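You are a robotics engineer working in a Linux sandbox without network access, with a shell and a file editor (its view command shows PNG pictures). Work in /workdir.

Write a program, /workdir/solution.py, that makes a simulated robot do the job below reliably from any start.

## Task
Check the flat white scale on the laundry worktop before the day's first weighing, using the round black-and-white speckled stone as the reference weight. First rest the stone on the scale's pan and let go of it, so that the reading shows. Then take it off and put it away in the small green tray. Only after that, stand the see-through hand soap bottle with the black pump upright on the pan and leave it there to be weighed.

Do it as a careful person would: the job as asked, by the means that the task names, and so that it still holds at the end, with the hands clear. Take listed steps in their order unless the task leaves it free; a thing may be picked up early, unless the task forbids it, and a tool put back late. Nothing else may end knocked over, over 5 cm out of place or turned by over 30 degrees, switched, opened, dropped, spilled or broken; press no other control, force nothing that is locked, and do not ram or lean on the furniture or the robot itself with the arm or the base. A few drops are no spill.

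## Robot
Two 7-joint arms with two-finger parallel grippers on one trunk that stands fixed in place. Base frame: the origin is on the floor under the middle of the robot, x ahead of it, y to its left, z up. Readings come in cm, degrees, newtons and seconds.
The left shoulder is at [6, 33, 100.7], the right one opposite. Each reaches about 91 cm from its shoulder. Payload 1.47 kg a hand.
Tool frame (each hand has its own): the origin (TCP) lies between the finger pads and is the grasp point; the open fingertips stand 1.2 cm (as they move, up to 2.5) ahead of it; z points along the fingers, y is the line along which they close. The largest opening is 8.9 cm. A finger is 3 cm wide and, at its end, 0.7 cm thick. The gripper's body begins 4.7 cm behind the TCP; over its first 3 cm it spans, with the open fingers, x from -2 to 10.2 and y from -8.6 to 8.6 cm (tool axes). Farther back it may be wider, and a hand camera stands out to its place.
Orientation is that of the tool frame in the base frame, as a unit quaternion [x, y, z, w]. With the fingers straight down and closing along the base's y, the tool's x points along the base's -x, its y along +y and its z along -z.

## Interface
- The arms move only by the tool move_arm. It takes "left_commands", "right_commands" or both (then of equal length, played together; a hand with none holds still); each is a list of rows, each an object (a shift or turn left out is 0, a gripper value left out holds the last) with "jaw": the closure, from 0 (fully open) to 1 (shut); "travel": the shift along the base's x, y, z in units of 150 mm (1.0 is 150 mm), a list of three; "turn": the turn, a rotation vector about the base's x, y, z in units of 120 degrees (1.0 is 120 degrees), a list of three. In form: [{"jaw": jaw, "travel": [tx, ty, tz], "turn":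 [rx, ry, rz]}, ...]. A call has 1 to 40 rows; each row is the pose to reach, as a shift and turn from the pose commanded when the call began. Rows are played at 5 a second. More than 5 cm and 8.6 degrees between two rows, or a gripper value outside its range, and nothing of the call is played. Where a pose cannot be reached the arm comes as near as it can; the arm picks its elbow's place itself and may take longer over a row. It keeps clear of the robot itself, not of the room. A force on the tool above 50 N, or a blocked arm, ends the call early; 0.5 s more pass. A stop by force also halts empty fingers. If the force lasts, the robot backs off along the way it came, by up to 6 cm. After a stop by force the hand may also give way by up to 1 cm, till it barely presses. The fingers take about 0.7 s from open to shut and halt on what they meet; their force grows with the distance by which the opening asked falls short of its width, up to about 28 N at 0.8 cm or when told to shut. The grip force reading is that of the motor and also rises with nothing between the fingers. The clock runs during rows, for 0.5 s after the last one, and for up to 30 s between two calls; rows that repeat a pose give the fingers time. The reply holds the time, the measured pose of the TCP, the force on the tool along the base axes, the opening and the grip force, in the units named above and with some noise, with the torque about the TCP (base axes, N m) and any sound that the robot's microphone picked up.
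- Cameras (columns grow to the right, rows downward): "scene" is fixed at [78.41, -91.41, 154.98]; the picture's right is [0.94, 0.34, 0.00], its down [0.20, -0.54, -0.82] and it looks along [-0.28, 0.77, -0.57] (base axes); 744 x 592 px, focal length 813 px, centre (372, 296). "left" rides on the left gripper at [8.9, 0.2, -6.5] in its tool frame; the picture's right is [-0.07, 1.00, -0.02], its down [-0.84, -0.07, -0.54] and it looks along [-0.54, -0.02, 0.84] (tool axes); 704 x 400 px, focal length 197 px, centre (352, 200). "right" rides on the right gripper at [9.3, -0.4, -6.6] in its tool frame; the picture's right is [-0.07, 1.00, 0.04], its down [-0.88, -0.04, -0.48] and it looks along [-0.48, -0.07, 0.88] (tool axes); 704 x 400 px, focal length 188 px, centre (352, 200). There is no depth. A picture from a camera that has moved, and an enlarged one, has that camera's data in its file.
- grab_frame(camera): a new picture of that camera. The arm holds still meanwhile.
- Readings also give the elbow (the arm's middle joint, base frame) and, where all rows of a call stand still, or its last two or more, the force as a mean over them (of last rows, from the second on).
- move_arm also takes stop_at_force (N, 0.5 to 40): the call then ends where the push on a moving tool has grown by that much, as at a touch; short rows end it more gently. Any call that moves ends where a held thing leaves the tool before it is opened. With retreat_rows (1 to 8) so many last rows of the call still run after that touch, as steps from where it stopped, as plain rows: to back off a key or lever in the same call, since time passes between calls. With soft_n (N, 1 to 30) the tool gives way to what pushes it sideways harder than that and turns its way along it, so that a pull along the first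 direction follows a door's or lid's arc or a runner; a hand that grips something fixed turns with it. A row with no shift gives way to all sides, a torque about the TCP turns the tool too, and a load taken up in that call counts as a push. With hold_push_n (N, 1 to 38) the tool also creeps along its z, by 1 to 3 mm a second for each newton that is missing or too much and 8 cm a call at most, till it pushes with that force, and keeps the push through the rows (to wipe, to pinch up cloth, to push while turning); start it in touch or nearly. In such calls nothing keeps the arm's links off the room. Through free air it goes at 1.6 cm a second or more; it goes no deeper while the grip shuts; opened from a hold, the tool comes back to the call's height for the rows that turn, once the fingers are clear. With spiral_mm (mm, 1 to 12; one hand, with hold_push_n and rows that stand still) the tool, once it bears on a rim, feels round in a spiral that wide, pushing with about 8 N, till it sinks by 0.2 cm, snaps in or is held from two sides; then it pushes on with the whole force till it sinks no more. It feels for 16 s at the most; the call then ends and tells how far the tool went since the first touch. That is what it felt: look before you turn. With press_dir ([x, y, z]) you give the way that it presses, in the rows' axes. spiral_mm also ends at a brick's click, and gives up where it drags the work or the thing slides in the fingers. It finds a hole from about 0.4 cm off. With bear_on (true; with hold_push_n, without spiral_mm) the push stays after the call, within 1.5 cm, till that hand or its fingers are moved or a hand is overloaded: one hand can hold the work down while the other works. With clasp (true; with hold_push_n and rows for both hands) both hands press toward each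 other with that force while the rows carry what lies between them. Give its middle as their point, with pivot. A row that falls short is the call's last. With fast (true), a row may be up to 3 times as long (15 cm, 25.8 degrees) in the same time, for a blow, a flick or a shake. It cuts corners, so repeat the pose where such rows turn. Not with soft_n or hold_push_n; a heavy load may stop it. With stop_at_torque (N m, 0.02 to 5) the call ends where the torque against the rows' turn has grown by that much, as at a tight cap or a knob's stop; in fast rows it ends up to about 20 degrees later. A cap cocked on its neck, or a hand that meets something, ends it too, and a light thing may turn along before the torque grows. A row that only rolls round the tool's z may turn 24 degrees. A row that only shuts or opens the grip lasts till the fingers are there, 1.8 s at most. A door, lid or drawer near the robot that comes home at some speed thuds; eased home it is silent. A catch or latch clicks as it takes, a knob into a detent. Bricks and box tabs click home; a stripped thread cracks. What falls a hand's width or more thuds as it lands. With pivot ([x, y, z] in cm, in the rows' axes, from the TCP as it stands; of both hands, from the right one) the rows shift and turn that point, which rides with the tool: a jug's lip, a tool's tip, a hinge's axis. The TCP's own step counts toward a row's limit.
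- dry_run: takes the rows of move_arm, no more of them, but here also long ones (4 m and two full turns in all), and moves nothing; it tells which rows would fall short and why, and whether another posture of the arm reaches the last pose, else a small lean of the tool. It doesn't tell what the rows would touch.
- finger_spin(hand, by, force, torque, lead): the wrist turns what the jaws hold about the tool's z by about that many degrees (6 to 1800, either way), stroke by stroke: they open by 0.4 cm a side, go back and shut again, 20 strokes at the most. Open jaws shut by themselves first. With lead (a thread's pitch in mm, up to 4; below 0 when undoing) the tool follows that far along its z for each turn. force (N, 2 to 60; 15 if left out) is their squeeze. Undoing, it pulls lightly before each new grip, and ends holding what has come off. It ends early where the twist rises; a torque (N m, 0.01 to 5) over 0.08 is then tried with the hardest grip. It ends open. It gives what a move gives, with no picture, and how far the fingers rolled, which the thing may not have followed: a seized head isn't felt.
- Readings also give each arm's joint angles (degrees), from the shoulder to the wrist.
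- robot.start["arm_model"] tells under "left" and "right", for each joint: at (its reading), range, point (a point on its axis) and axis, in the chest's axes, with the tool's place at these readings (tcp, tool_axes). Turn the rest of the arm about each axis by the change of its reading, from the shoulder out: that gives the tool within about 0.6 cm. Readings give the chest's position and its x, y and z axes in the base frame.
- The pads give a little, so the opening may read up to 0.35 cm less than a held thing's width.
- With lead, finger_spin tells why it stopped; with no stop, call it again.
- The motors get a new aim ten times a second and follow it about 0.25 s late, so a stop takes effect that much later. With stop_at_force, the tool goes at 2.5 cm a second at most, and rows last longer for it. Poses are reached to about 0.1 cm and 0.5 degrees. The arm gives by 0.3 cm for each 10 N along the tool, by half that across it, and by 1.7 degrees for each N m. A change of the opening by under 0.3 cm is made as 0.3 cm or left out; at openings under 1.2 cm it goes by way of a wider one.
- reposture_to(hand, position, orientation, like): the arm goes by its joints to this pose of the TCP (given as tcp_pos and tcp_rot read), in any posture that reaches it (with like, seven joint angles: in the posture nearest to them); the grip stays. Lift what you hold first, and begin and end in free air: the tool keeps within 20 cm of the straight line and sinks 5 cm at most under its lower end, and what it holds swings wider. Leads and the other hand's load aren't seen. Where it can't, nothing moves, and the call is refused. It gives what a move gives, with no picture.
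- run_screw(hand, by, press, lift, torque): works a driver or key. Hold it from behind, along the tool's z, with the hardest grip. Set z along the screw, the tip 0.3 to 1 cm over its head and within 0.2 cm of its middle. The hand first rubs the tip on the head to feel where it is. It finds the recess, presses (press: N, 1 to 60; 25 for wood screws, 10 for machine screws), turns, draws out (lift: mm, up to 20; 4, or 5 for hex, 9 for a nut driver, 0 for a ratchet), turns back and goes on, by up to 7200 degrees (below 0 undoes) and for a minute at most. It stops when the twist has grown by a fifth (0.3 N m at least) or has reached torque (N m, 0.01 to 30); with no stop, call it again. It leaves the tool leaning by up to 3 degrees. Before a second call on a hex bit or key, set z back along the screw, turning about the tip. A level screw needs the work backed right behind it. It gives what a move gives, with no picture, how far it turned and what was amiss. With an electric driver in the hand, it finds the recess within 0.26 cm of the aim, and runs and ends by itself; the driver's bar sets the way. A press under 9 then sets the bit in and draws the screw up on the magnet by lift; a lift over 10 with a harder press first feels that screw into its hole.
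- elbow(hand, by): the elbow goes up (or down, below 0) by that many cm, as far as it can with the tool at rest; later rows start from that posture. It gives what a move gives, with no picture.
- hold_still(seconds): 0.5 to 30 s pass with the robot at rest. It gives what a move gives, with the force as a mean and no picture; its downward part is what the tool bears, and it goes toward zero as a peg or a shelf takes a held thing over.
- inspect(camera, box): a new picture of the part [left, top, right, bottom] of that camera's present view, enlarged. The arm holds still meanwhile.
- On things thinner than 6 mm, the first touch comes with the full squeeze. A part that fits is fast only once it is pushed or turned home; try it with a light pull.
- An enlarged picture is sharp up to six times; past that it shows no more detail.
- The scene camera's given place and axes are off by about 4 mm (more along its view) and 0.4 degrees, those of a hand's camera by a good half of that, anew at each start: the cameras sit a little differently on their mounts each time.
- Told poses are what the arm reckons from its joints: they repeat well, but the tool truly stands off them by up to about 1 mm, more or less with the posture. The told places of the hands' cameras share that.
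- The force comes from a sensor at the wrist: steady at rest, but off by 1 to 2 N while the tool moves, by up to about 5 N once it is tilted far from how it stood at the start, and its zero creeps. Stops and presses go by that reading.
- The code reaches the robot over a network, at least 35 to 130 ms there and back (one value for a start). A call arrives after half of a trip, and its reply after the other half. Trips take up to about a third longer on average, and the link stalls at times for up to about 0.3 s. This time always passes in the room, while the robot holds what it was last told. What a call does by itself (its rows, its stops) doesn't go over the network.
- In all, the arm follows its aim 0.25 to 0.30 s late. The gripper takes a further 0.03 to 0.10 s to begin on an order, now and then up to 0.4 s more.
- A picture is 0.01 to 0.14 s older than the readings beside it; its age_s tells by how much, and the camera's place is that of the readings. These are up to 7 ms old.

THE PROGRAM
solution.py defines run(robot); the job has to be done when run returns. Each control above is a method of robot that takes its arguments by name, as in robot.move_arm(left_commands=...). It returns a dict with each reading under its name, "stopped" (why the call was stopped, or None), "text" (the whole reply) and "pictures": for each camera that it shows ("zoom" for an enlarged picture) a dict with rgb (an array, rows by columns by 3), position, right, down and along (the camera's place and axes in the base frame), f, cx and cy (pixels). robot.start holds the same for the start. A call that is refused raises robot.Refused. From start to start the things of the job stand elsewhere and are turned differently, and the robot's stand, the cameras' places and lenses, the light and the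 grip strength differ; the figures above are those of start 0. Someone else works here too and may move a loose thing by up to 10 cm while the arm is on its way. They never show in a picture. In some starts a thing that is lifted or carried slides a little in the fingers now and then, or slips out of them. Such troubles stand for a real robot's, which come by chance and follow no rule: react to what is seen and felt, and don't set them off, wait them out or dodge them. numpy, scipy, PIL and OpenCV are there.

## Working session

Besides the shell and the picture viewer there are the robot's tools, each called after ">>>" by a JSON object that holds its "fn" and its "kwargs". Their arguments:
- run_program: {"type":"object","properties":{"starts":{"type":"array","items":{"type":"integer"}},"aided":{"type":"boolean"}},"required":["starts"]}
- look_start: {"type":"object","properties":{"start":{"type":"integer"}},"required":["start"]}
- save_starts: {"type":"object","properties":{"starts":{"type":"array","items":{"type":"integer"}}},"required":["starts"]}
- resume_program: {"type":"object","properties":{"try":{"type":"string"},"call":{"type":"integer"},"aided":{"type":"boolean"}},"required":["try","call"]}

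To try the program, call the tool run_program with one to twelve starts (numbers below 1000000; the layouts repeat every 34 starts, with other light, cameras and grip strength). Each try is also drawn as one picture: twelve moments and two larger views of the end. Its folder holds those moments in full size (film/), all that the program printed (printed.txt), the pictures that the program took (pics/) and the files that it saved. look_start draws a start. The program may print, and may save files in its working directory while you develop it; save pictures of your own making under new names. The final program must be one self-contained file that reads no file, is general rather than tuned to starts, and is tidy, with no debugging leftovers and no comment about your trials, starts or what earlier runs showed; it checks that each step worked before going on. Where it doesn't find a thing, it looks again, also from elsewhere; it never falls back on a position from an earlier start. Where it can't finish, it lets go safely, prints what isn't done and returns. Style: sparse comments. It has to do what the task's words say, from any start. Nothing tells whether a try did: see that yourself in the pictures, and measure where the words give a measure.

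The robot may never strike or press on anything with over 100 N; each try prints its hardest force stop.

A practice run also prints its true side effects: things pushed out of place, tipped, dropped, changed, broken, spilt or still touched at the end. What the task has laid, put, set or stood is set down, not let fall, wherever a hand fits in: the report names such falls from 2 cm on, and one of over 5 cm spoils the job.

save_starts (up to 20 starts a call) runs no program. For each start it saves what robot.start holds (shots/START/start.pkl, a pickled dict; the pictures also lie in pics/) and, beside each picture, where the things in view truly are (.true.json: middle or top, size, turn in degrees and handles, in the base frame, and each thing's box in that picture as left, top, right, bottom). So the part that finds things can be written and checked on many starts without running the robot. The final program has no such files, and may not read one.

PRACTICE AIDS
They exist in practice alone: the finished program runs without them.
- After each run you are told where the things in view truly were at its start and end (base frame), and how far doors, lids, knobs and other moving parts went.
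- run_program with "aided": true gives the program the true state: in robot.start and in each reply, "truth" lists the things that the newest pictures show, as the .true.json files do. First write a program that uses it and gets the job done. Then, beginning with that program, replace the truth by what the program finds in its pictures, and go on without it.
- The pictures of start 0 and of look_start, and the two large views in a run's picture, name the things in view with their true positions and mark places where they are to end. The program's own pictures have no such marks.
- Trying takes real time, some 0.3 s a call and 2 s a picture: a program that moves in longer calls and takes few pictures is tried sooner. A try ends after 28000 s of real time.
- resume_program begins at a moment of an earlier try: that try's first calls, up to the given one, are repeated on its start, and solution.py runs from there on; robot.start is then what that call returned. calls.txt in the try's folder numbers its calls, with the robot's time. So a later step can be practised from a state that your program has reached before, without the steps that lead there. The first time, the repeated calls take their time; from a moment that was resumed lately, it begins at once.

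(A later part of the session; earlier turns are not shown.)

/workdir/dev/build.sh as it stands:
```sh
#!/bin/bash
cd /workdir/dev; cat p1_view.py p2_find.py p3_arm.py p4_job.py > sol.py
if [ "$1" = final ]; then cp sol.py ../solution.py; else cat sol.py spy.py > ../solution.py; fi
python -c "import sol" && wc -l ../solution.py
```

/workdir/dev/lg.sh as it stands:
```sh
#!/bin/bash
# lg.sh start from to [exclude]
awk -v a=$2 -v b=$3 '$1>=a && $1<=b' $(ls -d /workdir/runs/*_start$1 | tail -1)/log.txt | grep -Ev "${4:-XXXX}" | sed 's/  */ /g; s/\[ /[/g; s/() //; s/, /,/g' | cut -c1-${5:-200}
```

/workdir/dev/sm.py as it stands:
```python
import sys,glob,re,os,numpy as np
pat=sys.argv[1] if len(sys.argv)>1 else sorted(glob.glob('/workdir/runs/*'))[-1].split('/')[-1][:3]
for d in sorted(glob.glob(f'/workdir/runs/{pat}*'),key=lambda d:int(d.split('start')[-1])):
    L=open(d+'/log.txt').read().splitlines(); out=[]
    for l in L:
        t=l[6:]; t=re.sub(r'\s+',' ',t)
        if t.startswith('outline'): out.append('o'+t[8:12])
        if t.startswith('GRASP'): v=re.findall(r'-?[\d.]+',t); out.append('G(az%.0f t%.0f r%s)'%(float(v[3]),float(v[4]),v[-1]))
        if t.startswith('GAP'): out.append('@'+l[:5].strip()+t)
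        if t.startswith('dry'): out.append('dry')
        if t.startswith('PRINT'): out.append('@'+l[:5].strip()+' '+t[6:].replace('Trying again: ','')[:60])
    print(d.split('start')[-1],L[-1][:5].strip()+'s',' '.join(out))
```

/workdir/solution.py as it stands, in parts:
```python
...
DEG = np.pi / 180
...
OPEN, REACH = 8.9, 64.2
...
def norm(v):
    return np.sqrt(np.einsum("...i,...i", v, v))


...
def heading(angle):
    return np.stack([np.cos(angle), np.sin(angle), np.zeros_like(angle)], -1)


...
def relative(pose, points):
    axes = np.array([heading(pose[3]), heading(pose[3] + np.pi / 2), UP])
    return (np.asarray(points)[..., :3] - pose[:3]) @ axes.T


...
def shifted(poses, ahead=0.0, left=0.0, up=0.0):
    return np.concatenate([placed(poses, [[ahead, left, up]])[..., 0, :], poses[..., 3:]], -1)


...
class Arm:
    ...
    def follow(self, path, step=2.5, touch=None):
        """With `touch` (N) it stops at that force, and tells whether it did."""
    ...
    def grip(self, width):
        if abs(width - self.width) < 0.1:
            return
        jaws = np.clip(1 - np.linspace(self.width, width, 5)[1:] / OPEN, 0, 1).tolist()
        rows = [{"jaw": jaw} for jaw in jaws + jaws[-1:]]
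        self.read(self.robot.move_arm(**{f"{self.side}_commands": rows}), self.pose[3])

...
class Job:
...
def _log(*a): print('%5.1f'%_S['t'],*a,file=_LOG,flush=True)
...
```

>>> {"fn": "run_program", "kwargs": {"starts": [27,28,29,30,31,32,33], "aided": true}}

```text
start 27: the program ran to its end; ended at 221 s after 180 calls; force stops 0; side effects: none; picture: runs/028_start27/film.png
truly, at the start (base frame, cm): massage stone middle [62.2, -23.4, 93.2], turned 65.0 degrees; bench scale pan top [69.8, -37.9, 92.7], turned -85.0 degrees; trinket tray middle [75.3, -21.5, 91.7], turned -5.0 degrees; hand soap bottle middle [77.5, -53.7, 100.1], turned -18.0 degrees; bench scale tare button middle [59.9, -44.3, 92.9], slid to -0.0 (shut 0.0, open 0.2); bench scale middle [68.0, -38.1, 91.8], turned -85.0 degrees
truly, at the end (base frame, cm): massage stone middle [75.0, -21.3, 93.6], turned 111.0 degrees; bench scale pan top [69.8, -37.9, 92.7], turned -85.0 degrees; trinket tray middle [75.3, -21.5, 91.7], turned -5.0 degrees; hand soap bottle middle [69.6, -37.7, 101.9], turned -12.0 degrees; bench scale tare button middle [59.9, -44.3, 92.9], slid to -0.0 (shut 0.0, open 0.2); hand soap pump middle [69.7, -38.7, 112.8], slid to -0.0 (shut 0.0, open 1.1); bench scale middle [68.0, -38.1, 91.8], turned -85.0 degrees; refill beaker middle [65.6, -67.9, 94.7], turned 89.0 degrees; folded duster middle [66.0, -32.8, 73.1]
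truly, parts that move: bench scale tare button slides from 0 (shut) to 2 (open) mm: -0 at the start, -0 to -0 on the way, -0 at the end; hand soap pump slides from 0 (shut) to 11 (open) mm: -0 at the start, -0 to -0 on the way, -0 at the end; shampoo canister tap turns from 0 (shut) to 90 (open) degrees: 0 at the start, 0 to 0 on the way, 0 at the end; shower gel canister tap turns from 0 (shut) to 90 (open) degrees: 0 at the start, 0 to 0 on the way, 0 at the end; laundry unit third top drawer slides from 0 (shut) to 390 (open) mm: 40.3 at the start, 40.3 to 40.3 on the way, 40.3 at the end; laundry unit third third drawer slides from 0 (shut) to 390 (open) mm: 0 at the start, 0 to 0 on the way, 0 at the end
Done.

start 28: the program ran to its end; ended at 228 s after 180 calls; force stops 0; side effects: none; picture: runs/028_start28/film.png
truly, at the start (base frame, cm): massage stone middle [64.8, 17.4, 91.3], turned 10.0 degrees; bench scale pan top [79.5, 29.8, 90.9], turned -36.0 degrees; trinket tray middle [59.1, 46.4, 89.9], turned -85.0 degrees; hand soap bottle middle [82.0, 10.7, 98.3], turned 94.0 degrees; linen guest cloth middle [39.6, 57.7, 89.2], its own corners [[57.1, 58.0, 89.2], [40.0, 74.8, 89.2], [22.9, 57.7, 89.2], [40.0, 40.9, 89.2]], 100% lying open; bench scale middle [78.5, 28.3, 90.0], turned -36.0 degrees; laundry unit third top drawer middle [62.2, 45.8, 74.0], slid to 0.0 (shut 0.0, open 39.0); ink pad middle [77.9, 56.7, 89.8], turned 149.0 degrees; bench scale tare button middle [78.0, 18.1, 91.0], slid to -0.0 (shut 0.0, open 0.2); check stamp middle [71.0, 68.8, 92.9], turned -8.0 degrees
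truly, at the end (base frame, cm): massage stone middle [59.0, 46.8, 91.7], turned 22.0 degrees; bench scale pan top [79.5, 29.8, 90.9], turned -36.0 degrees; trinket tray middle [59.1, 46.4, 89.9], turned -85.0 degrees; hand soap bottle middle [79.5, 29.8, 100.1], turned 91.0 degrees; hand soap pump middle [80.4, 30.1, 111.0], slid to -0.0 (shut 0.0, open 1.1); bench scale tare button middle [78.0, 18.1, 91.0], slid to -0.0 (shut 0.0, open 0.2); bench scale middle [78.5, 28.3, 90.0], turned -36.0 degrees; refill beaker middle [93.7, 3.7, 92.9], turned -179.0 degrees; welcome tray middle [29.7, -63.5, 86.8], turned 137.0 degrees; lid middle [12.4, -74.6, 93.9], turned 137.0 degrees; shampoo canister tap middle [106.2, 18.3, 110.6], turned to 0.0 degrees (shut 0.0, open 90.0); lid middle [16.7, -78.7, 93.9], turned 137.0 degrees
truly, parts that move: laundry unit third top drawer slides from 0 (shut) to 390 (open) mm: 0 at the start, 0 to 0 on the way, 0 at the end; bench scale tare button slides from 0 (shut) to 2 (open) mm: -0 at the start, -0 to -0 on the way, -0 at the end; hand soap pump slides from 0 (shut) to 11 (open) mm: -0 at the start, -0 to -0 on the way, -0 at the end; shampoo canister tap turns from 0 (shut) to 90 (open) degrees: 0 at the start, 0 to 0 on the way, 0 at the end; laundry unit third third drawer slides from 0 (shut) to 390 (open) mm: 56.8 at the start, 56.8 to 56.8 on the way, 56.8 at the end
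Done.

start 29: the program ran to its end; ended at 237 s after 190 calls; force stops 0; side effects: none; picture: runs/028_start29/film.png
truly, at the start (base frame, cm): massage stone middle [64.2, -25.2, 92.4], turned 170.0 degrees; bench scale pan top [69.1, -47.6, 92.0], turned -97.0 degrees; trinket tray middle [78.4, -27.3, 91.0], turned 79.0 degrees; hand soap bottle middle [67.3, -62.8, 99.3], turned -55.0 degrees; bench scale tare button middle [58.1, -51.8, 92.1], slid to -0.0 (shut 0.0, open 0.2); hand soap pump middle [66.7, -63.6, 110.2], slid to -0.0 (shut 0.0, open 1.1)
truly, at the end (base frame, cm): massage stone middle [78.4, -27.4, 92.8], turned -177.0 degrees; bench scale pan top [69.1, -47.6, 92.0], turned -97.0 degrees; trinket tray middle [78.4, -27.3, 91.0], turned 79.0 degrees; hand soap bottle middle [69.1, -47.8, 101.1], turned -24.0 degrees; bench scale tare button middle [58.1, -51.8, 92.1], slid to -0.0 (shut 0.0, open 0.2); hand soap pump middle [69.0, -48.8, 112.0], slid to -0.0 (shut 0.0, open 1.1); bench scale middle [67.3, -47.4, 91.1], turned -97.0 degrees; refill beaker middle [60.6, -76.8, 93.9], turned 83.0 degrees
truly, parts that move: bench scale tare button slides from 0 (shut) to 2 (open) mm: -0 at the start, -0 to -0 on the way, -0 at the end; hand soap pump slides from 0 (shut) to 11 (open) mm: -0 at the start, -0 to -0 on the way, -0 at the end; shampoo canister tap turns from 0 (shut) to 90 (open) degrees: 0 at the start, 0 to 0 on the way, 0 at the end; laundry unit third top drawer slides from 0 (shut) to 390 (open) mm: 0 at the start, 0 to 0 on the way, 0 at the end; laundry unit third third drawer slides from 0 (shut) to 390 (open) mm: 71.5 at the start, 71.5 to 71.5 on the way, 71.5 at the end; shower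 gel canister tap turns from 0 (shut) to 90 (open) degrees: 0 at the start, 0 to 0 on the way, 0 at the end
Done.

start 30: the program ran to its end; ended at 252 s after 189 calls; force stops 0; side effects: none; picture: runs/028_start30/film.png
truly, at the start (base frame, cm): massage stone middle [0.5, 68.0, 92.7], turned 92.0 degrees; bench scale pan top [33.8, 85.1, 92.2], turned 22.0 degrees; trinket tray middle [0.9, 93.8, 91.2], turned 85.0 degrees; hand soap bottle middle [67.5, 86.7, 99.6], turned 176.0 degrees; refill beaker middle [56.1, 74.7, 94.2], turned -178.0 degrees; bench scale tare button middle [42.8, 77.5, 92.3], slid to -0.0 (shut 0.0, open 0.2); welcome tray middle [61.9, -16.1, 88.1], turned -178.0 degrees; bench scale middle [34.4, 83.4, 91.3], turned 22.0 degrees
truly, at the end (base frame, cm): massage stone middle [0.9, 93.7, 93.1], turned -171.0 degrees; bench scale pan top [33.8, 85.1, 92.2], turned 22.0 degrees; trinket tray middle [0.9, 93.8, 91.2], turned 85.0 degrees; hand soap bottle middle [33.8, 85.0, 101.4], turned 178.0 degrees; hand soap pump middle [33.5, 86.0, 112.3], slid to -0.0 (shut 0.0, open 1.1); bench scale tare button middle [42.8, 77.5, 92.3], slid to -0.0 (shut 0.0, open 0.2); refill beaker middle [56.1, 74.7, 94.2], turned -178.0 degrees; bench scale middle [34.4, 83.4, 91.3], turned 22.0 degrees; shampoo canister tap middle [56.6, 95.8, 111.9], turned to 0.0 degrees (shut 0.0, open 90.0); lid middle [57.7, -36.3, 95.2], turned -178.0 degrees; refill beaker middle [76.1, 75.6, 94.2], turned -178.0 degrees; body lotion bottle middle [57.7, -36.3, 91.3], turned -178.0 degrees; lid middle [63.7, -36.0, 95.2], turned -178.0 degrees
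truly, parts that move: bench scale tare button slides from 0 (shut) to 2 (open) mm: -0 at the start, -0 to -0 on the way, -0 at the end; hand soap pump slides from 0 (shut) to 11 (open) mm: -0 at the start, -0 to -0 on the way, -0 at the end; shampoo canister tap turns from 0 (shut) to 90 (open) degrees: 0 at the start, 0 to 0 on the way, 0 at the end; shower gel canister tap turns from 0 (shut) to 90 (open) degrees: 0 at the start, 0 to 0 on the way, 0 at the end; press dial turns from 0 (shut) to 180 (open) degrees: 0 at the start, 0 to 0 on the way, 0 at the end; laundry unit third top drawer slides from 0 (shut) to 390 (open) mm: 61.5 at the start, 61.5 to 61.5 on the way, 61.5 at the end; laundry unit third third drawer slides from 0 (shut) to 390 (open) mm: 0 at the start, 0 to 0 on the way, 0 at the end
Done.

start 31: the program ran to its end; ended at 226 s after 181 calls; force stops 0; side effects: none; picture: runs/028_start31/film.png
truly, at the start (base frame, cm): massage stone middle [56.5, 0.7, 92.4], turned -86.0 degrees; bench scale pan top [72.4, -21.0, 92.0], turned -113.0 degrees; trinket tray middle [81.5, 5.7, 91.0], turned -177.0 degrees; hand soap bottle middle [74.9, -39.0, 99.4], turned -131.0 degrees; press dial middle [64.8, 53.7, 93.7], turned to 0.0 degrees (shut 0.0, open 180.0); bench scale tare button middle [60.6, -22.0, 92.1], slid to -0.0 (shut 0.0, open 0.2)
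truly, at the end (base frame, cm): massage stone middle [82.0, 5.6, 92.8], turned -99.0 degrees; bench scale pan top [72.4, -21.0, 92.0], turned -113.0 degrees; trinket tray middle [81.5, 5.7, 91.0], turned -177.0 degrees; hand soap bottle middle [72.1, -21.0, 101.2], turned -130.0 degrees; hand soap pump middle [71.2, -20.6, 112.0], slid to -0.0 (shut 0.0, open 1.1); bench scale tare button middle [60.6, -22.0, 92.1], slid to -0.0 (shut 0.0, open 0.2); bench scale middle [70.7, -20.3, 91.1], turned -113.0 degrees; refill beaker middle [59.6, -47.2, 94.0], turned 85.0 degrees
truly, parts that move: press dial turns from 0 (shut) to 180 (open) degrees: 0 at the start, 0 to 0 on the way, 0 at the end; bench scale tare button slides from 0 (shut) to 2 (open) mm: -0 at the start, -0 to -0 on the way, -0 at the end; hand soap pump slides from 0 (shut) to 11 (open) mm: -0 at the start, -0 to -0 on the way, -0 at the end; shampoo canister tap turns from 0 (shut) to 90 (open) degrees: 0 at the start, 0 to 0 on the way, 0 at the end; shower gel canister tap turns from 0 (shut) to 90 (open) degrees: 0 at the start, 0 to 0 on the way, 0 at the end; laundry unit third top drawer slides from 0 (shut) to 390 (open) mm: 0 at the start, 0 to 0 on the way, 0 at the end; laundry unit third third drawer slides from 0 (shut) to 390 (open) mm: 0 at the start, 0 to 0 on the way, 0 at the end
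Done.

start 32: the program ran to its end; ended at 247 s after 182 calls; force stops 0; side effects: none; picture: runs/028_start32/film.png
truly, at the start (base frame, cm): massage stone middle [40.1, -49.8, 91.6], turned -50.0 degrees; bench scale pan top [54.6, -67.3, 91.2], turned -136.0 degrees; trinket tray middle [84.0, -43.3, 90.2], turned -99.0 degrees; hand soap bottle middle [41.9, -78.8, 98.5], turned 20.0 degrees; bench scale tare button middle [43.4, -63.6, 91.3], slid to -0.0 (shut 0.0, open 0.2); hand soap pump middle [42.5, -79.6, 109.4], slid to -0.0 (shut 0.0, open 1.1); bench scale middle [53.3, -66.0, 90.3], turned -136.0 degrees; shampoo canister tap middle [32.6, -88.7, 110.8], turned to 0.0 degrees (shut 0.0, open 90.0)
truly, at the end (base frame, cm): massage stone middle [83.8, -43.1, 92.0], turned 17.0 degrees; bench scale pan top [54.6, -67.3, 91.2], turned -136.0 degrees; trinket tray middle [84.0, -43.3, 90.2], turned -99.0 degrees; hand soap bottle middle [54.5, -67.2, 100.3], turned 25.0 degrees; hand soap pump middle [55.1, -67.9, 111.2], slid to -0.0 (shut 0.0, open 1.1); bench scale tare button middle [43.4, -63.6, 91.3], slid to -0.0 (shut 0.0, open 0.2); bench scale middle [53.3, -66.0, 90.3], turned -136.0 degrees; laundry unit third top drawer middle [59.4, -44.3, 74.2], slid to 0.0 (shut 0.0, open 39.0); refill beaker middle [18.0, -73.5, 93.1], turned 48.0 degrees; linen guest cloth middle [70.9, -21.4, 89.4], its own corners [[71.5, -38.9, 89.4], [87.9, -21.6, 89.5], [70.6, -4.8, 89.4], [54.1, -22.1, 89.5]], 100% lying open; shampoo canister tap middle [32.6, -88.7, 110.8], turned to 0.0 degrees (shut 0.0, open 90.0)
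truly, parts that move: bench scale tare button slides from 0 (shut) to 2 (open) mm: -0 at the start, -0 to -0 on the way, -0 at the end; hand soap pump slides from 0 (shut) to 11 (open) mm: -0 at the start, -0 to -0 on the way, -0 at the end; shampoo canister tap turns from 0 (shut) to 90 (open) degrees: 0 at the start, 0 to 0 on the way, 0 at the end; shower gel canister tap turns from 0 (shut) to 90 (open) degrees: 0 at the start, 0 to 0 on the way, 0 at the end; press dial turns from 0 (shut) to 180 (open) degrees: 0 at the start, 0 to 0 on the way, 0 at the end; laundry unit third top drawer slides from 0 (shut) to 390 (open) mm: 0 at the start, 0 to 0 on the way, 0 at the end; laundry unit third third drawer slides from 0 (shut) to 390 (open) mm: 0 at the start, 0 to 0 on the way, 0 at the end
Done.

start 33: the program ran to its end; ended at 227 s after 186 calls; force stops 0; side effects: none; picture: runs/028_start33/film.png
truly, at the start (base frame, cm): massage stone middle [58.9, -14.0, 92.7], turned -123.0 degrees; bench scale pan top [71.1, -33.3, 92.3], turned -106.0 degrees; trinket tray middle [72.8, -10.6, 91.3], turned -85.0 degrees; hand soap bottle middle [88.2, -45.3, 99.7], turned 113.0 degrees; linen guest cloth middle [69.0, 10.8, 90.6], its own corners [[81.6, -1.3, 90.6], [81.3, 22.6, 90.6], [57.1, 22.4, 90.6], [57.5, -1.5, 90.6]], 100% lying open; bench scale tare button middle [59.6, -35.7, 92.4], slid to -0.0 (shut 0.0, open 0.2)
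truly, at the end (base frame, cm): massage stone middle [73.0, -10.8, 93.1], turned -138.0 degrees; bench scale pan top [71.1, -33.3, 92.3], turned -106.0 degrees; trinket tray middle [72.8, -10.6, 91.3], turned -85.0 degrees; hand soap bottle middle [70.9, -33.2, 101.5], turned 112.0 degrees; hand soap pump middle [71.7, -32.6, 112.3], slid to -0.0 (shut 0.0, open 1.1); bench scale tare button middle [59.6, -35.7, 92.4], slid to -0.0 (shut 0.0, open 0.2); bench scale middle [69.4, -32.8, 91.4], turned -106.0 degrees; folded duster middle [64.1, -28.5, 72.7]; folded duster middle [63.7, -13.1, 72.7]; press dial middle [61.4, 37.4, 94.0], turned to 0.0 degrees (shut 0.0, open 180.0); laundry unit third top drawer middle [70.4, -13.8, 75.4], slid to 6.36 (shut 0.0, open 39.0)
truly, parts that move: bench scale tare button slides from 0 (shut) to 2 (open) mm: -0 at the start, -0 to -0 on the way, -0 at the end; press dial turns from 0 (shut) to 180 (open) degrees: 0 at the start, 0 to 0 on the way, 0 at the end; hand soap pump slides from 0 (shut) to 11 (open) mm: -0 at the start, -0 to -0 on the way, -0 at the end; shampoo canister tap turns from 0 (shut) to 90 (open) degrees: 0 at the start, 0 to 0 on the way, 0 at the end; shower gel canister tap turns from 0 (shut) to 90 (open) degrees: 0 at the start, 0 to 0 on the way, 0 at the end; laundry unit third top drawer slides from 0 (shut) to 390 (open) mm: 63.6 at the start, 63.6 to 63.6 on the way, 63.6 at the end
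Done.
```

```bash
cd /workdir/dev; python sm.py | cut -c1-500
```

```text
27 221.3s o0.79 G(az30 t0 r6.1) o0.82 G(az20 t20 r2.4) G(az-10 t62 r0.) @221.3 Done.
28 227.8s @13.5GAP -0.5 2 7 elbow off 4 o0.74 G(az-20 t20 r4.2) o0.87 G(az0 t20 r2.6) G(az-10 t62 r0.) @227.8 Done.
29 236.3s o0.82 G(az-20 t10 r2.) o0.84 G(az-20 t20 r2.2) G(az-50 t62 r0.2) @236.3 Done.
30 252.0s o0.84 G(az60 t0 r2.1) o0.84 G(az80 t0 r2.4) G(az40 t62 r0.) @252.0 Done.
31 225.6s o0.78 G(az70 t10 r2.1) o0.84 G(az20 t48 r2.4) G(az-0 t62 r0.) @225.6 Done.
32 247.0s @12.7GAP -2.6 2 7 elbow off 2 o0.80 G(az-60 t0 r2.2) o0.82 G(az-70 t30 r2.4) G(az-60 t57 r0.1) @247.0 Done.
33 226.4s o0.81 G(az30 t10 r2.) o0.86 G(az-10 t20 r2.2) G(az-0 t62 r0.) @226.4 Done.
```

```bash
cd /workdir/dev; ./lg.sh 32 0 20 'find' 150; ./lg.sh 28 0 20 'find' 150; grep -h -B3 -A1 "blocked" ../runs/02*/log.txt | sed 's/  */ /g' | cut -c1-260 | head -20
```

```text
 6.7 move l 22 [29.4 46.6 121.8] F [-0.1,-0.3,0.4] w 8.88 q [19 -37 -25 102 -16 112 -103] 
 12.7 move r 27 [39.8 -48.7 119. ] F [0.1,0.0,0.2] w 8.88 q [-38 -15 10 95 3 99 -3] 
 12.7 GAP -2.6 2 7 elbow off 2
 12.7 route [39.8 -48.7 119. -24.8 -0.1] -> [6.3 -74.2 118.6 -22. 48. ]
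 18.2 move r 23 [6.3 -74.2 118.6] F [0.5,-0.4,0.2] w 8.88 q [-38 -40 -51 115 12 70 -68] 
 19.3 route [6.3 -74.2 118.7 -22.2 47.9] -> [40.7 -40.2 118.6 -83.1 48. ]
 6.4 move r 21 [29.4 -46.5 121.7] F [0.1,-0.1,0.2] w 8.87 q [11 -35 -21 102 -13 110 -118] 
 13.5 move l 32 [46.5 39.2 119. ] F [-0.6,0.1,0.1] w 8.87 q [-53 -11 37 89 7 99 -6] 
 13.5 GAP -0.5 2 7 elbow off 4
 13.5 route [46.5 39.2 119. 8.7 0.1] -> [44.1 33.3 118.6 70.1 48. ]
 18.0 move l 18 [44. 33.3 118.6] F [1.3,0.2,-0.7] w 8.87 q [-70 -66 50 118 15 74 45] 
 19.1 route [44. 33.3 118.6 70.3 47.8] -> [48.8 26. 118.6 35.6 48. ]
202.2 move r 8 [ 72.7 -25. 107.7] F [0.5, -0.4, 0.2] w 8.89 q [ 64 21 -54 113 48 -7 -24] 
203.8 move r 5 [ 72.7 -25. 107.7] F [0.6, -0.5, 0.4] w 8.89 q [ 64 21 -54 113 48 -7 -24] 
203.8 route [ 72.7 -25. 107.7 -4.5 62.1] -> [ 64.6 -27.4 114.5 5.4 58. ]
205.8 move r 6 [ 66.9 -26.9 112.4] F [0.6, -0.3, 0.4] w 8.89 q [ 113 12 -104 123 46 2 -33] stopped in row 6 (right hand): the arm was blocked; the commanded pose is now the measured one
205.8 PRINT Trying again: stopped in row 6 (right hand): the arm was blocked; the commanded pose is now the measured one.
209.5 move r 5 [ 66.9 -26.9 112.4] F [0.6, -0.6, 0.2] w 8.89 q [ 113 12 -104 123 46 2 -33] 
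209.5 route [ 66.9 -26.9 112.4 2.6 59.3] -> [ 64.6 -27.4 114.5 5.4 58. ]
210.9 move r 3 [ 66.1 -27.1 113.2] F [0.4, -0.8, 0.4] w 8.89 q [ 119 14 -111 123 49 4 -36] stopped in row 3 (right hand): the arm was blocked; the commanded pose is now the measured one
210.9 PRINT Trying again: stopped in row 3 (right hand): the arm was blocked; the commanded pose is now the measured one.
214.8 move r 5 [ 66.1 -27.1 113.2] F [0.7, -0.6, 0.3] w 8.89 q [ 119 14 -111 123 49 4 -36] 
```

```bash
cd /workdir/dev; grep -c "TRUE bench\|TRUE trinket" ../runs/0*/log.txt | grep -v ":0"; ls ../runs/028_start33; for d in ../runs/02*; do awk -v d=$d '/TRUE massage/&&!s{s=1; if(!g)print d,"stone early",$0} /GRASP/{g++} /TRUE hand soap/&&!b{b=1; if(g<3)print d,"bottle early",$0}' $d/log.txt; done; cat exp_head.py exp1.py
```

```text
../runs/016_start4/log.txt:1
calls.txt
film
film.png
log.txt
pics
printed.txt
solution.py
spy.pkl

import pickle
np.set_printoptions(precision=1,suppress=True)
class R:
    def __init__(s,r):
        s.r=r; s.Refused=r.Refused; s.start=dict(r.start); s.start.setdefault('arm_model',{'right':{'point':[[6,-33,0]]},'left':{'point':[[6,33,0]]}})
    def __getattr__(s,n):
        def f(**k):
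            r=getattr(s.r,n)(**k)
            b=[(t['centre'],t['tilt'],t['foot_top_z'][0]) for t in r.get('truth',[]) if t['name']=='hand soap bottle']
            if 'time' not in r: print(b); return r
            print(n[:4],r['time'],np.array(r['right_tcp_pos']),r['right_contact_force'],r['right_grip_width'],b,(r['stopped'] or '')[11:50]); return r
        return f
def run(robot):
    robot=R(robot); arm=Arm(robot,'right'); p=arm.pose.copy()
    a,b=np.r_[36,-74,107.5,p[3:]],np.r_[44,-74,107.5,p[3:]]
    arm.follow([a,b,a],1.0,2.3)
    arm.settle(); robot.grab_frame(camera='right')
    arm.grip(OPEN); arm.follow([shifted(arm.pose,-9,0,2.5)],1.2)
```

```bash
cd /workdir/dev; cat > inject.py <<'E'

# ======== dev: pretend that things were moved, by shifting what the program believes
_done=set(); _rng=np.random.default_rng()
def _jolt(s,name):
    for _ in range(100):
        d=_rng.uniform(3,10)*heading(_rng.uniform(0,7)); p=s.room.things[name][:3]+d
        if 6<relative(s.room.worktop,p)[0]<26 and all(norm((q[:3]-p)[:2])>15 for n,q in s.room.things.items() if n!=name and not (s.held and s.held.name==n)): break
    else: d=0*d
    _log('PRINT JOLT',name,d); return d
_cg2=Job.choose_grasp
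def _choose2(s,name,fam,seat):
    if name not in _done:
        _done.add(name); d=_jolt(s,name); s.room.things[name][:3]+=d
        for g in fam: g.poses[:,:3]+=d
    return _cg2(s,name,fam,seat)
Job.choose_grasp=_choose2
_put=Job.put; _ca=Job.carry
def _put2(s,name,target): s._k=(name,target); return _put(s,name,target)
def _carry2(s,seat):
    k=getattr(s,'_k',None)
    if k and k not in _done:
        _done.add(k); d=_jolt(s,k[1]); s.room.things[k[1]][:3]+=d; seat=seat+d
    return _ca(s,seat)
Job.put=_put2; Job.carry=_carry2
E
./build.sh; cat inject.py >> ../solution.py
```

```text
1184 ../solution.py
```

>>> {"fn": "run_program", "kwargs": {"starts": [34,35,36,37], "aided": true}}

```text
start 34: the program ran to its end; ended at 273 s after 235 calls; force stops 0; side effects: none; picture: runs/029_start34/film.png
truly, at the start (base frame, cm): massage stone middle [56.3, -9.3, 92.3], turned -44.0 degrees; bench scale pan top [66.0, -30.9, 91.9], turned -96.0 degrees; trinket tray middle [75.6, -12.0, 90.9], turned 76.0 degrees; hand soap bottle middle [66.4, -49.9, 99.2], turned -51.0 degrees; bench scale tare button middle [55.1, -35.3, 92.0], slid to -0.0 (shut 0.0, open 0.2); linen guest cloth middle [68.5, 12.3, 90.1], its own corners [[79.4, -1.4, 90.1], [82.3, 22.3, 90.2], [58.4, 25.4, 90.1], [55.4, 1.7, 90.2]], 100% lying open
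truly, at the end (base frame, cm): massage stone middle [75.3, -11.7, 92.7], turned 6.0 degrees; bench scale pan top [66.0, -30.9, 91.9], turned -96.0 degrees; trinket tray middle [75.6, -12.0, 90.9], turned 76.0 degrees; hand soap bottle middle [66.1, -31.1, 101.0], turned -19.0 degrees; hand soap pump middle [66.0, -32.0, 111.9], slid to -0.0 (shut 0.0, open 1.1); bench scale tare button middle [55.1, -35.3, 92.0], slid to -0.0 (shut 0.0, open 0.2); bench scale middle [64.2, -30.7, 91.0], turned -96.0 degrees; refill beaker middle [57.0, -61.1, 93.8], turned 84.0 degrees
truly, parts that move: bench scale tare button slides from 0 (shut) to 2 (open) mm: -0 at the start, -0 to -0 on the way, -0 at the end; hand soap pump slides from 0 (shut) to 11 (open) mm: -0 at the start, -0 to -0 on the way, -0 at the end; shampoo canister tap turns from 0 (shut) to 90 (open) degrees: 0 at the start, 0 to 0 on the way, 0 at the end; shower gel canister tap turns from 0 (shut) to 90 (open) degrees: 0 at the start, 0 to 0 on the way, 0 at the end; laundry unit third top drawer slides from 0 (shut) to 390 (open) mm: 43.1 at the start, 43.1 to 43.1 on the way, 43.1 at the end; laundry unit third third drawer slides from 0 (shut) to 390 (open) mm: 0 at the start, 0 to 0 on the way, 0 at the end
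Trying again: the stone is no longer where it was.
Trying again: the bottle is no longer where it was.
Done.

start 35: the program ran to its end; ended at 292 s after 231 calls; force stops 0; side effects: none; picture: runs/029_start35/film.png
truly, at the start (base frame, cm): massage stone middle [45.1, -36.8, 93.2], turned 137.0 degrees; bench scale pan top [37.2, -67.2, 92.7], turned -128.0 degrees; trinket tray middle [60.2, -54.6, 91.7], turned -139.0 degrees; hand soap bottle middle [28.8, -84.4, 100.1], turned 55.0 degrees; bench scale tare button middle [25.6, -65.1, 92.9], slid to -0.0 (shut 0.0, open 0.2); bench scale middle [35.7, -66.1, 91.8], turned -128.0 degrees
truly, at the end (base frame, cm): massage stone middle [60.1, -54.8, 93.6], turned 146.0 degrees; bench scale pan top [37.2, -67.2, 92.7], turned -128.0 degrees; trinket tray middle [60.2, -54.6, 91.7], turned -139.0 degrees; hand soap bottle middle [37.7, -67.2, 101.9], turned 48.0 degrees; refill beaker middle [14.0, -74.0, 94.7], turned 43.0 degrees; bench scale tare button middle [25.6, -65.1, 92.9], slid to -0.0 (shut 0.0, open 0.2); hand soap pump middle [38.6, -67.6, 112.8], slid to -0.0 (shut 0.0, open 1.1); bench scale middle [35.7, -66.1, 91.8], turned -128.0 degrees; shampoo canister tap middle [27.5, -90.2, 112.4], turned to 0.0 degrees (shut 0.0, open 90.0)
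truly, parts that move: bench scale tare button slides from 0 (shut) to 2 (open) mm: -0 at the start, -0 to -0 on the way, -0 at the end; hand soap pump slides from 0 (shut) to 11 (open) mm: -0 at the start, -0 to -0 on the way, -0 at the end; shampoo canister tap turns from 0 (shut) to 90 (open) degrees: 0 at the start, 0 to 0 on the way, 0 at the end; shower gel canister tap turns from 0 (shut) to 90 (open) degrees: 0 at the start, 0 to 0 on the way, 0 at the end; laundry unit third top drawer slides from 0 (shut) to 390 (open) mm: 0 at the start, 0 to 0 on the way, 0 at the end; laundry unit third third drawer slides from 0 (shut) to 390 (open) mm: 0 at the start, 0 to 0 on the way, 0 at the end
Trying again: the stone is no longer where it was.
Trying again: the bottle is no longer where it was.
Done.

start 36: the program ran to its end; ended at 272 s after 222 calls; force stops 0; side effects: none; picture: runs/029_start36/film.png
truly, at the start (base frame, cm): massage stone middle [62.3, -15.0, 93.0], turned 44.0 degrees; bench scale pan top [71.7, -30.6, 92.6], turned -76.0 degrees; trinket tray middle [74.5, -10.1, 91.6], turned 108.0 degrees; hand soap bottle middle [68.4, -53.4, 100.0], turned -92.0 degrees; bench scale tare button middle [63.0, -38.5, 92.7], slid to -0.0 (shut 0.0, open 0.2)
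truly, at the end (base frame, cm): massage stone middle [74.9, -11.5, 93.4], turned 43.0 degrees; bench scale pan top [71.7, -30.6, 92.6], turned -76.0 degrees; trinket tray middle [74.5, -10.1, 91.6], turned 108.0 degrees; hand soap bottle middle [72.2, -31.3, 101.8], turned -19.0 degrees; bench scale tare button middle [63.0, -38.5, 92.7], slid to -0.0 (shut 0.0, open 0.2); hand soap pump middle [72.2, -32.3, 112.6], slid to -0.0 (shut 0.0, open 1.1); bench scale middle [69.9, -31.1, 91.7], turned -76.0 degrees; refill beaker middle [71.8, -60.8, 94.6], turned 91.0 degrees
truly, parts that move: bench scale tare button slides from 0 (shut) to 2 (open) mm: -0 at the start, -0 to -0 on the way, -0 at the end; hand soap pump slides from 0 (shut) to 11 (open) mm: -0 at the start, -0 to -0 on the way, -0 at the end; shampoo canister tap turns from 0 (shut) to 90 (open) degrees: 0 at the start, 0 to 0 on the way, 0 at the end; shower gel canister tap turns from 0 (shut) to 90 (open) degrees: 0 at the start, 0 to 0 on the way, 0 at the end; laundry unit third top drawer slides from 0 (shut) to 390 (open) mm: 0 at the start, 0 to 0 on the way, 0 at the end; laundry unit third third drawer slides from 0 (shut) to 390 (open) mm: 0 at the start, 0 to 0 on the way, 0 at the end
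Trying again: the bottle is no longer where it was.
Done.

start 37: the program ran to its end; ended at 309 s after 264 calls; force stops 0; side effects: none; picture: runs/029_start37/film.png
truly, at the start (base frame, cm): massage stone middle [64.1, 0.5, 92.0], turned 114.0 degrees; bench scale pan top [72.8, -25.8, 91.6], turned -80.0 degrees; trinket tray middle [79.2, -0.2, 90.6], turned -62.0 degrees; hand soap bottle middle [70.3, -49.6, 98.9], turned 6.0 degrees; refill beaker middle [58.3, -47.1, 93.5], turned 86.0 degrees; bench scale tare button middle [63.5, -33.0, 91.7], slid to -0.0 (shut 0.0, open 0.2); hand soap pump middle [70.6, -50.4, 109.8], slid to -0.0 (shut 0.0, open 1.1); bench scale middle [71.0, -26.1, 90.7], turned -80.0 degrees
truly, at the end (base frame, cm): massage stone middle [78.5, 0.2, 92.4], turned 61.0 degrees; bench scale pan top [72.8, -25.8, 91.6], turned -80.0 degrees; trinket tray middle [79.2, -0.2, 90.6], turned -62.0 degrees; hand soap bottle middle [72.6, -25.7, 100.7], turned 9.0 degrees; hand soap pump middle [73.0, -26.6, 111.6], slid to -0.0 (shut 0.0, open 1.1); bench scale tare button middle [63.5, -33.0, 91.7], slid to -0.0 (shut 0.0, open 0.2); refill beaker middle [58.3, -47.1, 93.5], turned 86.0 degrees; bench scale middle [71.0, -26.1, 90.7], turned -80.0 degrees; shampoo canister tap middle [79.1, -50.0, 111.2], turned to 0.0 degrees (shut 0.0, open 90.0); refill beaker middle [56.8, -67.0, 93.5], turned 86.0 degrees; press dial middle [62.9, 53.9, 93.3], turned to 0.0 degrees (shut 0.0, open 180.0)
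truly, parts that move: bench scale tare button slides from 0 (shut) to 2 (open) mm: -0 at the start, -0 to -0 on the way, -0 at the end; hand soap pump slides from 0 (shut) to 11 (open) mm: -0 at the start, -0 to -0 on the way, -0 at the end; press dial turns from 0 (shut) to 180 (open) degrees: 0 at the start, 0 to 0 on the way, 0 at the end; shower gel canister tap turns from 0 (shut) to 90 (open) degrees: 0 at the start, 0 to 0 on the way, 0 at the end; shampoo canister tap turns from 0 (shut) to 90 (open) degrees: 0 at the start, 0 to 0 on the way, 0 at the end; laundry unit third top drawer slides from 0 (shut) to 390 (open) mm: 0 at the start, 0 to 0 on the way, 0 at the end; laundry unit third third drawer slides from 0 (shut) to 390 (open) mm: 0 at the start, 0 to 0 on the way, 0 at the end
Trying again: the stone is no longer where it was.
Trying again: the bottle is no longer where it was.
Trying again: the bottle slipped from the fingers.
Done.
```

```bash
cd /workdir/dev; python sm.py | cut -c1-800
```

```text
34 273.1s o0.81 @43.6 JOLT stone [4.6 3.2 0. ] G(az-50 t0 r2.6) @48.5 the stone is no longer where it was. o0.85 G(az-50 t0 r2.5) @78.1 JOLT scale [-4.7 -0.9 0. ] o0.84 G(az-40 t20 r2.4) @142.7 JOLT tray [-4.9 2.1 0. ] @199.3 JOLT bottle [-6.1 -5.1 0. ] G(az-40 t62 r1.6) @206.7 the bottle is no longer where it was. G(az-50 t62 r0.4) @235.5 JOLT scale [-7.9 2.8 0. ] @273.1 Done.
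35 292.3s o0.84 @51.2 JOLT stone [-3. -1. 0.] G(az-70 t0 r2.3) @55.2 the stone is no longer where it was. o0.86 G(az-70 t0 r2.4) @86.4 JOLT scale [-1.3 4.7 0. ] o0.83 G(az-60 t0 r2.5) @159.1 JOLT tray [-7. 3.6 0. ] @222.3 JOLT bottle [-6.8 7.1 0. ] G(az-20 t62 r0.9) @226.3 the bottle is no longer where it was. G(az-90 t62 r0.4) @253.4 JOLT scale [-3.4 -1.4 0. ] @292.3 Done.
36 271.8s o0.81 @45.9 JOLT stone [-0. -0. 0.] G(az10 t10 r1.9) @63.3 JOLT scale [-4.5 -5.2 0. ] o0.86 G(az10 t20 r2.2) @131.6 JOLT tray [3.9 2.1 0. ] @194.4 JOLT bottle [2.8 5. 0. ] G(az-80 t62 r1.4) @202.1 the bottle is no longer where it was. G(az-80 t62 r1.2) @232.9 JOLT scale [2.6 3.4 0. ] @271.8 Done.
37 308.9s o0.71 @43.8 JOLT stone [-3.1 2.8 0. ] G(az100 t10 r2.7) @49.3 the stone is no longer where it was. o0.81 G(az80 t10 r3.) @79.4 JOLT scale [-4.5 4. 0. ] o0.81 G(az30 t40 r2.4) @146.5 JOLT tray [-8.9 4.4 0. ] @214.2 JOLT bottle [-2.8 6.3 0. ] G(az-10 t62 r0.1) @219.9 the bottle is no longer where it was. G(az-10 t62 r0.1) @249.1 JOLT scale [-4. -5.5 0. ] @252.3 the bottle slipped from the fingers. G(az-10 t62 r0.1) dry @308.9 Done.
```

```bash
cd /workdir/dev; sed -n '162,178p' ../runs/017_start4/calls.txt | cut -c1-120; grep -n "TRUE hand" ../runs/017_start4/log.txt | head -8; cat > shim.py <<'E'

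STEPS=[("bottle","scale")]
_run3=run
class _Sh:
    def __init__(s,r):
        s.r=r; s.Refused=r.Refused; s.start=dict(r.start); s.start.setdefault('arm_model',{'right':{'point':[[6,-33,0]]},'left':{'point':[[6,33,0]]}})
        s.start['pictures']={c:r.grab_frame(camera=c)['pictures'][c] for c in ('scene','left','right')}
    def __getattr__(s,n): return getattr(s.r,n)
def run(robot): _run3(_Sh(robot))
E
./build.sh; cat shim.py >> ../solution.py; grep -l "TRUE hand soap.* \(8[0-9]\|9[0-9]\) \[" ../runs/0*/log.txt
```

```text
162 189.6 s grab_frame
163 189.8 s grab_frame
164 190.7 s dry_run
165 194.7 s move_arm
166 195.8 s hold_still
167 196.9 s hold_still
168 198.0 s hold_still
169 200.4 s move_arm
170 202.7 s move_arm
171 204.3 s move_arm
172 204.4 s dry_run
173 204.8 s dry_run
174 206.0 s move_arm
175 207.1 s hold_still
176 207.2 s grab_frame
177 207.6 s grab_frame
178 208.1 s dry_run
184:188.3    TRUE hand soap bottle [37.7, -74.2, 101.4] 132.0 0 [92.3, 110.6]
196:194.7    TRUE hand soap bottle [38.0, -78.1, 93.7] 143.0 90 [90.7, 96.7]
1184 ../solution.py
../runs/017_start4/log.txt
```

>>> {"fn": "resume_program", "kwargs": {"try": "017_start4", "call": 174, "aided": true}}

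```text
start 4: the program ran to its end; ended at 560 s after 295 calls; force stops 0; side effects: soap bottle tipped; soap bottle was dropped, not set down; hand soap bottle was let fall 9 cm into its place; picture: runs/030_start4/film.png
truly, at the start (base frame, cm): massage stone middle [48.6, -33.7, 93.1], turned 178.0 degrees; bench scale pan top [41.3, -53.8, 92.7], turned -139.0 degrees; trinket tray middle [62.6, -38.1, 91.7], turned -44.0 degrees; hand soap bottle middle [37.7, -74.2, 100.0], turned 132.0 degrees; bench scale tare button middle [30.3, -49.6, 92.8], slid to -0.0 (shut 0.0, open 0.2); bench scale middle [40.1, -52.5, 91.8], turned -139.0 degrees; hand soap pump middle [38.2, -73.3, 110.9], slid to -0.0 (shut 0.0, open 1.1); refill beaker middle [25.8, -68.9, 94.6], turned 17.0 degrees
truly, at the end (base frame, cm): massage stone middle [61.8, -39.3, 93.5], turned -112.0 degrees; bench scale pan top [41.3, -53.8, 92.7], turned -139.0 degrees; trinket tray middle [62.6, -38.1, 91.7], turned -44.0 degrees; hand soap bottle middle [38.0, -78.1, 93.7], turned 145.0 degrees; shampoo canister tap middle [35.8, -88.7, 112.3], turned to 0.0 degrees (shut 0.0, open 90.0); refill beaker middle [25.8, -68.9, 94.6], turned 17.0 degrees; hand soap pump middle [36.3, -88.9, 94.1], slid to -0.0 (shut 0.0, open 1.1); bench scale middle [40.1, -52.5, 91.8], turned -139.0 degrees; bench scale tare button middle [30.3, -49.6, 92.8], slid to -0.0 (shut 0.0, open 0.2); shower gel canister tap middle [22.6, -103.7, 112.3], turned to 0.0 degrees (shut 0.0, open 90.0); refill beaker middle [7.7, -88.8, 94.6], turned 49.0 degrees
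truly, parts that move: bench scale tare button slides from 0 (shut) to 2 (open) mm: -0 at the start, -0 to -0 on the way, -0 at the end; hand soap pump slides from 0 (shut) to 11 (open) mm: -0 at the start, -0 to -0 on the way, -0 at the end; shampoo canister tap turns from 0 (shut) to 90 (open) degrees: 0 at the start, 0 to 0 on the way, 0 at the end; shower gel canister tap turns from 0 (shut) to 90 (open) degrees: 0 at the start, 0 to 0 on the way, 0 at the end; laundry unit third top drawer slides from 0 (shut) to 390 (open) mm: 0 at the start, 0 to 0 on the way, 0 at the end; laundry unit third third drawer slides from 0 (shut) to 390 (open) mm: 40.7 at the start, 40.7 to 40.7 on the way, 40.7 at the end
Trying again: no safe grasp of the bottle.
Trying again: no safe grasp of the bottle.
Trying again: no safe grasp of the bottle.
Trying again: no safe grasp of the bottle.
Trying again: no safe grasp of the bottle.
Trying again: no safe grasp of the bottle.
Trying again: no safe grasp of the bottle.
Trying again: no safe grasp of the bottle.
Trying again: no safe grasp of the bottle.
Trying again: no safe grasp of the bottle.
Giving up: too many setbacks.
Not done: bottle to the scale
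```

```bash
cd /workdir/dev; ls ../runs | tail -1; python sm.py | cut -c1-800
```

```text
030_start4
4 560.4s @213.5GAP 0.3 2 7 elbow off 3 @246.9 no safe grasp of the bottle. @281.7 no safe grasp of the bottle. @316.4 no safe grasp of the bottle. @351.0 no safe grasp of the bottle. @384.8 no safe grasp of the bottle. @419.2 no safe grasp of the bottle. @453.4 no safe grasp of the bottle. @488.2 no safe grasp of the bottle. @522.4 no safe grasp of the bottle. @557.1 no safe grasp of the bottle. @560.4 Giving up: too many setbacks. @560.4 Not done: bottle to the scale
```

```bash
cd /workdir/dev; grep "TRUE hand" ../runs/028_start31/log.txt | head -1; T=$(grep "TRUE hand" ../runs/028_start31/log.txt | head -1 | awk '{print $1}'); grep -B1 -A1 " ${T%.*}\.. s" ../runs/028_start31/calls.txt; cat > topple.py <<'E'

_run4=run
def run(robot):
    a=Arm(_Sh(robot),'right'); p=a.pose.copy()
    a.follow([np.r_[68,-36,p[2]-0.6,0,p[4]-28*DEG]],1.0); a.grip(OPEN); a.follow([shifted(a.pose,-6,0,10)])
    _run4(robot if 0 else _Re(robot))
class _Re:
    def __init__(s,r): s.r=r; s.Refused=r.Refused; s.start={**r.start,**r.hold_still(seconds=1)}
    def __getattr__(s,n): return getattr(s.r,n)
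E
./build.sh; cat shim.py topple.py >> ../solution.py
```

```text
195.4    TRUE hand soap bottle [74.9, -39.0, 100.9] -131.0 0 [91.7, 110.0]
156 193.6 s move_arm
157 195.4 s move_arm
158 196.5 s hold_still
1184 ../solution.py
```

>>> {"fn": "resume_program", "kwargs": {"try": "028_start31", "call": 157, "aided": true}}

```text
start 31: the program ran to its end; ended at 327 s after 109 calls; force stops 0; side effects: none; picture: runs/031_start31/film.png
truly, at the start (base frame, cm): massage stone middle [56.5, 0.7, 92.4], turned -86.0 degrees; bench scale pan top [72.4, -21.0, 92.0], turned -113.0 degrees; trinket tray middle [81.5, 5.7, 91.0], turned -177.0 degrees; hand soap bottle middle [74.9, -39.0, 99.4], turned -131.0 degrees; press dial middle [64.8, 53.7, 93.7], turned to 0.0 degrees (shut 0.0, open 180.0); bench scale tare button middle [60.6, -22.0, 92.1], slid to -0.0 (shut 0.0, open 0.2)
truly, at the end (base frame, cm): massage stone middle [82.0, 5.6, 92.8], turned -99.0 degrees; bench scale pan top [72.4, -21.0, 92.0], turned -113.0 degrees; trinket tray middle [81.5, 5.7, 91.0], turned -177.0 degrees; hand soap bottle middle [72.9, -19.5, 101.2], turned -98.0 degrees; hand soap pump middle [71.9, -19.6, 112.0], slid to -0.0 (shut 0.0, open 1.1); bench scale tare button middle [60.6, -22.0, 92.1], slid to -0.0 (shut 0.0, open 0.2); bench scale middle [70.7, -20.3, 91.1], turned -113.0 degrees; refill beaker middle [59.6, -47.2, 94.0], turned 85.0 degrees
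truly, parts that move: press dial turns from 0 (shut) to 180 (open) degrees: 0 at the start, 0 to 0 on the way, 0 at the end; bench scale tare button slides from 0 (shut) to 2 (open) mm: -0 at the start, -0 to -0 on the way, -0 at the end; hand soap pump slides from 0 (shut) to 11 (open) mm: -0 at the start, -0 to 0.8 on the way, -0 at the end; shampoo canister tap turns from 0 (shut) to 90 (open) degrees: 0 at the start, 0 to 0 on the way, 0 at the end; shower gel canister tap turns from 0 (shut) to 90 (open) degrees: 0 at the start, 0 to 0 on the way, 0 at the end; laundry unit third top drawer slides from 0 (shut) to 390 (open) mm: 0 at the start, 0 to 0 on the way, 0 at the end; laundry unit third third drawer slides from 0 (shut) to 390 (open) mm: 0 at the start, 0 to 0 on the way, 0 at the end
Trying again: no safe grasp of the bottle.
Done.
```

```bash
cd /workdir/dev; python sm.py | cut -c1-800;  ./lg.sh 31 235 330 'find (tray|scale|stone)' 135 | head -50
```

```text
31 327.1s @209.0GAP -5.1 2 7 elbow off 5 @236.3 no safe grasp of the bottle. G(az-5 t0 r11.8) @302.4GAP 0.3 0 6 elbow off 36 @303.4GAP 0.3 0 6 elbow off 36 @304.5GAP 0.3 0 6 elbow off 36 @307.8GAP -1.0 0 6 elbow off 39 @308.8GAP -1.0 0 6 elbow off 39 @310.9GAP -0.9 0 6 elbow off 40 @312.1GAP -0.9 0 6 elbow off 40 @314.1GAP -1.0 0 6 elbow off 40 @327.1 Done.
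235.3 move r 23 [67. -40.1 108.5] F [-0.5,0.5,-0.4] w 8.89 q [55 35 -87 92 53 69 -47] 
236.3 find bottle [8] 0.71 [64.9 -38.3 90.3 -3.7 57.3] err [-8.89,0.42,0.2]
236.3 PRINT Trying again: no safe grasp of the bottle.
239.3 route [67. -40.2 108.5 10.1 24.8] -> [49.2 -50.7 118.9 -0.2 48. ]
242.5 move r 11 [49.3 -50.5 118.9] F [-1.7,1.1,-0.5] w 8.89 q [93 42 -144 124 66 67 -66] 
243.5 route [49.2 -50.6 118.9 -0.3 48.1] -> [51.2 -23.7 118.9 -10.6 48. ]
247.2 move r 13 [51.1 -23.8 118.9] F [-2.1,0.4,-0.2] w 8.89 q [107 75 -134 125 66 69 -22] 
248.2 route [51.2 -23.8 118.9 -10.3 47.7] -> [52.6 -7.7 118.9 7.2 48. ]
251.1 move r 9 [52.7 -7.7 118.9] F [-1.6,0.7,-0.6] w 8.89 q [112 73 -127 114 74 69 -21] 
252.1 route [52.7 -7.7 118.9 6.9 48.3] -> [55.5 10.1 118.9 20.9 48. ]
255.0 move r 9 [55.6 10. 118.9] F [-1.0,0.3,-0.3] w 8.89 q [104 69 -116 89 80 68 -15] 
256.1 find bottle [10,11,12,13] 0.65 [64.8 -38.1 90.3 -3.7 57.3] err [-9.01,0.56,0.23]
256.1 route [55.6 10.1 118.9 21. 48. ] -> [67. -40.2 108.5 10.2 25. ]
265.7 move r 23 [67. -40.1 108.5] F [-0.5,0.2,-0.4] w 8.89 q [54 48 -98 91 67 80 -53] 
266.7 find bottle [15] 0.70 [64.8 -37.9 90.3 -4.9 57.3] err [-8.97,0.78,0.23]
266.7 GRASP [72.8 -38.6 93.4 -4.9 0. ] w 6.09 h 8.00 o 8.9 rate [11.8]
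266.7 route [67. -40.1 108.5 10.4 25.1] -> [72.8 -38.6 102.4 -4.9 0. ]
271.7 move r 6 [72.6 -38.6 102.2] F [0.3,0.1,-0.4] w 8.89 q [0 54 -15 26 12 99 -2] 
272.8 find bottle [17] 0.75 [64.8 -38.2 90.3 -2.3 57.3] err [-8.98,0.5,0.23]
275.5 move r 8 [72.9 -39. 98.8] F [0.3,0.2,0.0] w 8.89 q [0 48 -11 43 8 89 -3] 
276.5 find bottle [18] 0.73 [64.8 -38.4 90.3 -2.6 57.3] err [-9.0,0.33,0.23]
280.5 move r 11 [72.8 -39.2 93.5] F [0.0,0.0,-0.1] w 8.89 q [1 45 -11 56 8 78 -4] 
282.6 TRUE hand soap bottle [73.7,-39.1,93.1] -94.0 90 [90.1,96.1]
282.6 move r 5 [72.8 -39.1 93.5] F [1.7,2.0,1.8] w 5.72 q [1 45 -11 56 8 78 -4] 
285.3 TRUE hand soap bottle [73.8,-39.2,94.5] -94.0 90 [91.5,97.5]
285.3 move r 6 [72.8 -39.1 94.9] F [-1.3,0.1,-3.8] w 5.68 q [0 45 -11 54 8 81 -4] 
286.3 route [72.8 -39.1 95. -4.8 -0.4] -> [72.3 -20.8 101.9 20.5 90. ]
296.5 TRUE hand soap bottle [69.5,-23.5,103.0] -73.0 18 [93.4,112.6]
296.5 move r 27 [68.8 -23.7 102.2] F [-2.0,1.1,-4.2] w 5.68 q [3 8 5 115 152 15 -156] stopped in row 24 (right hand): the force on the 
297.6 route [68.8 -23.7 102.2 16.4 71. ] -> [72.3 -20.8 101.9 -9.5 90. ]
302.4 TRUE hand soap bottle [72.6,-20.9,102.9] -99.0 1 [93.7,112.1]
302.4 move r 6 [72.2 -20.9 101.9] F [-4.7,0.8,-3.6] w 5.68 q [83 89 -90 104 175 11 -85] 
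302.4 GAP 0.3 0 6 elbow off 36
303.4 GAP 0.3 0 6 elbow off 36
304.5 GAP 0.3 0 6 elbow off 36
307.8 TRUE hand soap bottle [72.6,-19.9,102.8] -98.0 2 [93.5,112.0]
307.8 move r 14 [72.2 -19.8 101.8] F [-4.4,0.9,-3.6] w 5.68 q [84 99 -93 104 167 11 -67] stopped in row 11 (right hand): the arm was bl
307.8 GAP -1.0 0 6 elbow off 39
308.8 GAP -1.0 0 6 elbow off 39
310.9 TRUE hand soap bottle [72.3,-19.7,103.4] -98.0 3 [94.1,112.7]
310.9 move r 14 [71.9 -19.6 102.4] F [-4.3,0.5,-4.6] w 5.68 q [84 101 -94 104 168 11 -66] stopped in row 8 (right hand): the arm was bl
310.9 GAP -0.9 0 6 elbow off 40
312.1 GAP -0.9 0 6 elbow off 40
314.1 TRUE hand soap bottle [72.9,-19.5,101.2] -98.0 0 [92.0,110.3]
314.1 move r 5 [71.9 -19.7 102.5] F [-4.4,1.0,-0.5] w 8.89 q [84 101 -94 104 168 11 -66] 
314.1 GAP -1.0 0 6 elbow off 40
317.1 move r 8 [63.2 -18.3 104.8] F [-4.4,0.7,-0.5] w 8.89 q [101 97 -93 121 163 11 -68] 
317.1 route [63.2 -18.3 104.8 -8.8 92.6] -> [54.8 -18.5 113.8 -3.5 58. ]
319.5 move r 7 [54.9 -18.6 113.7] F [-2.7,0.2,-0.8] w 8.89 q [160 9 -128 109 134 -35 -114] 
320.5 find bottle [23] 0.81 [72.9 -19.5 92.1 176. 0. ] err [-0.03,-0.01,0.13]
```

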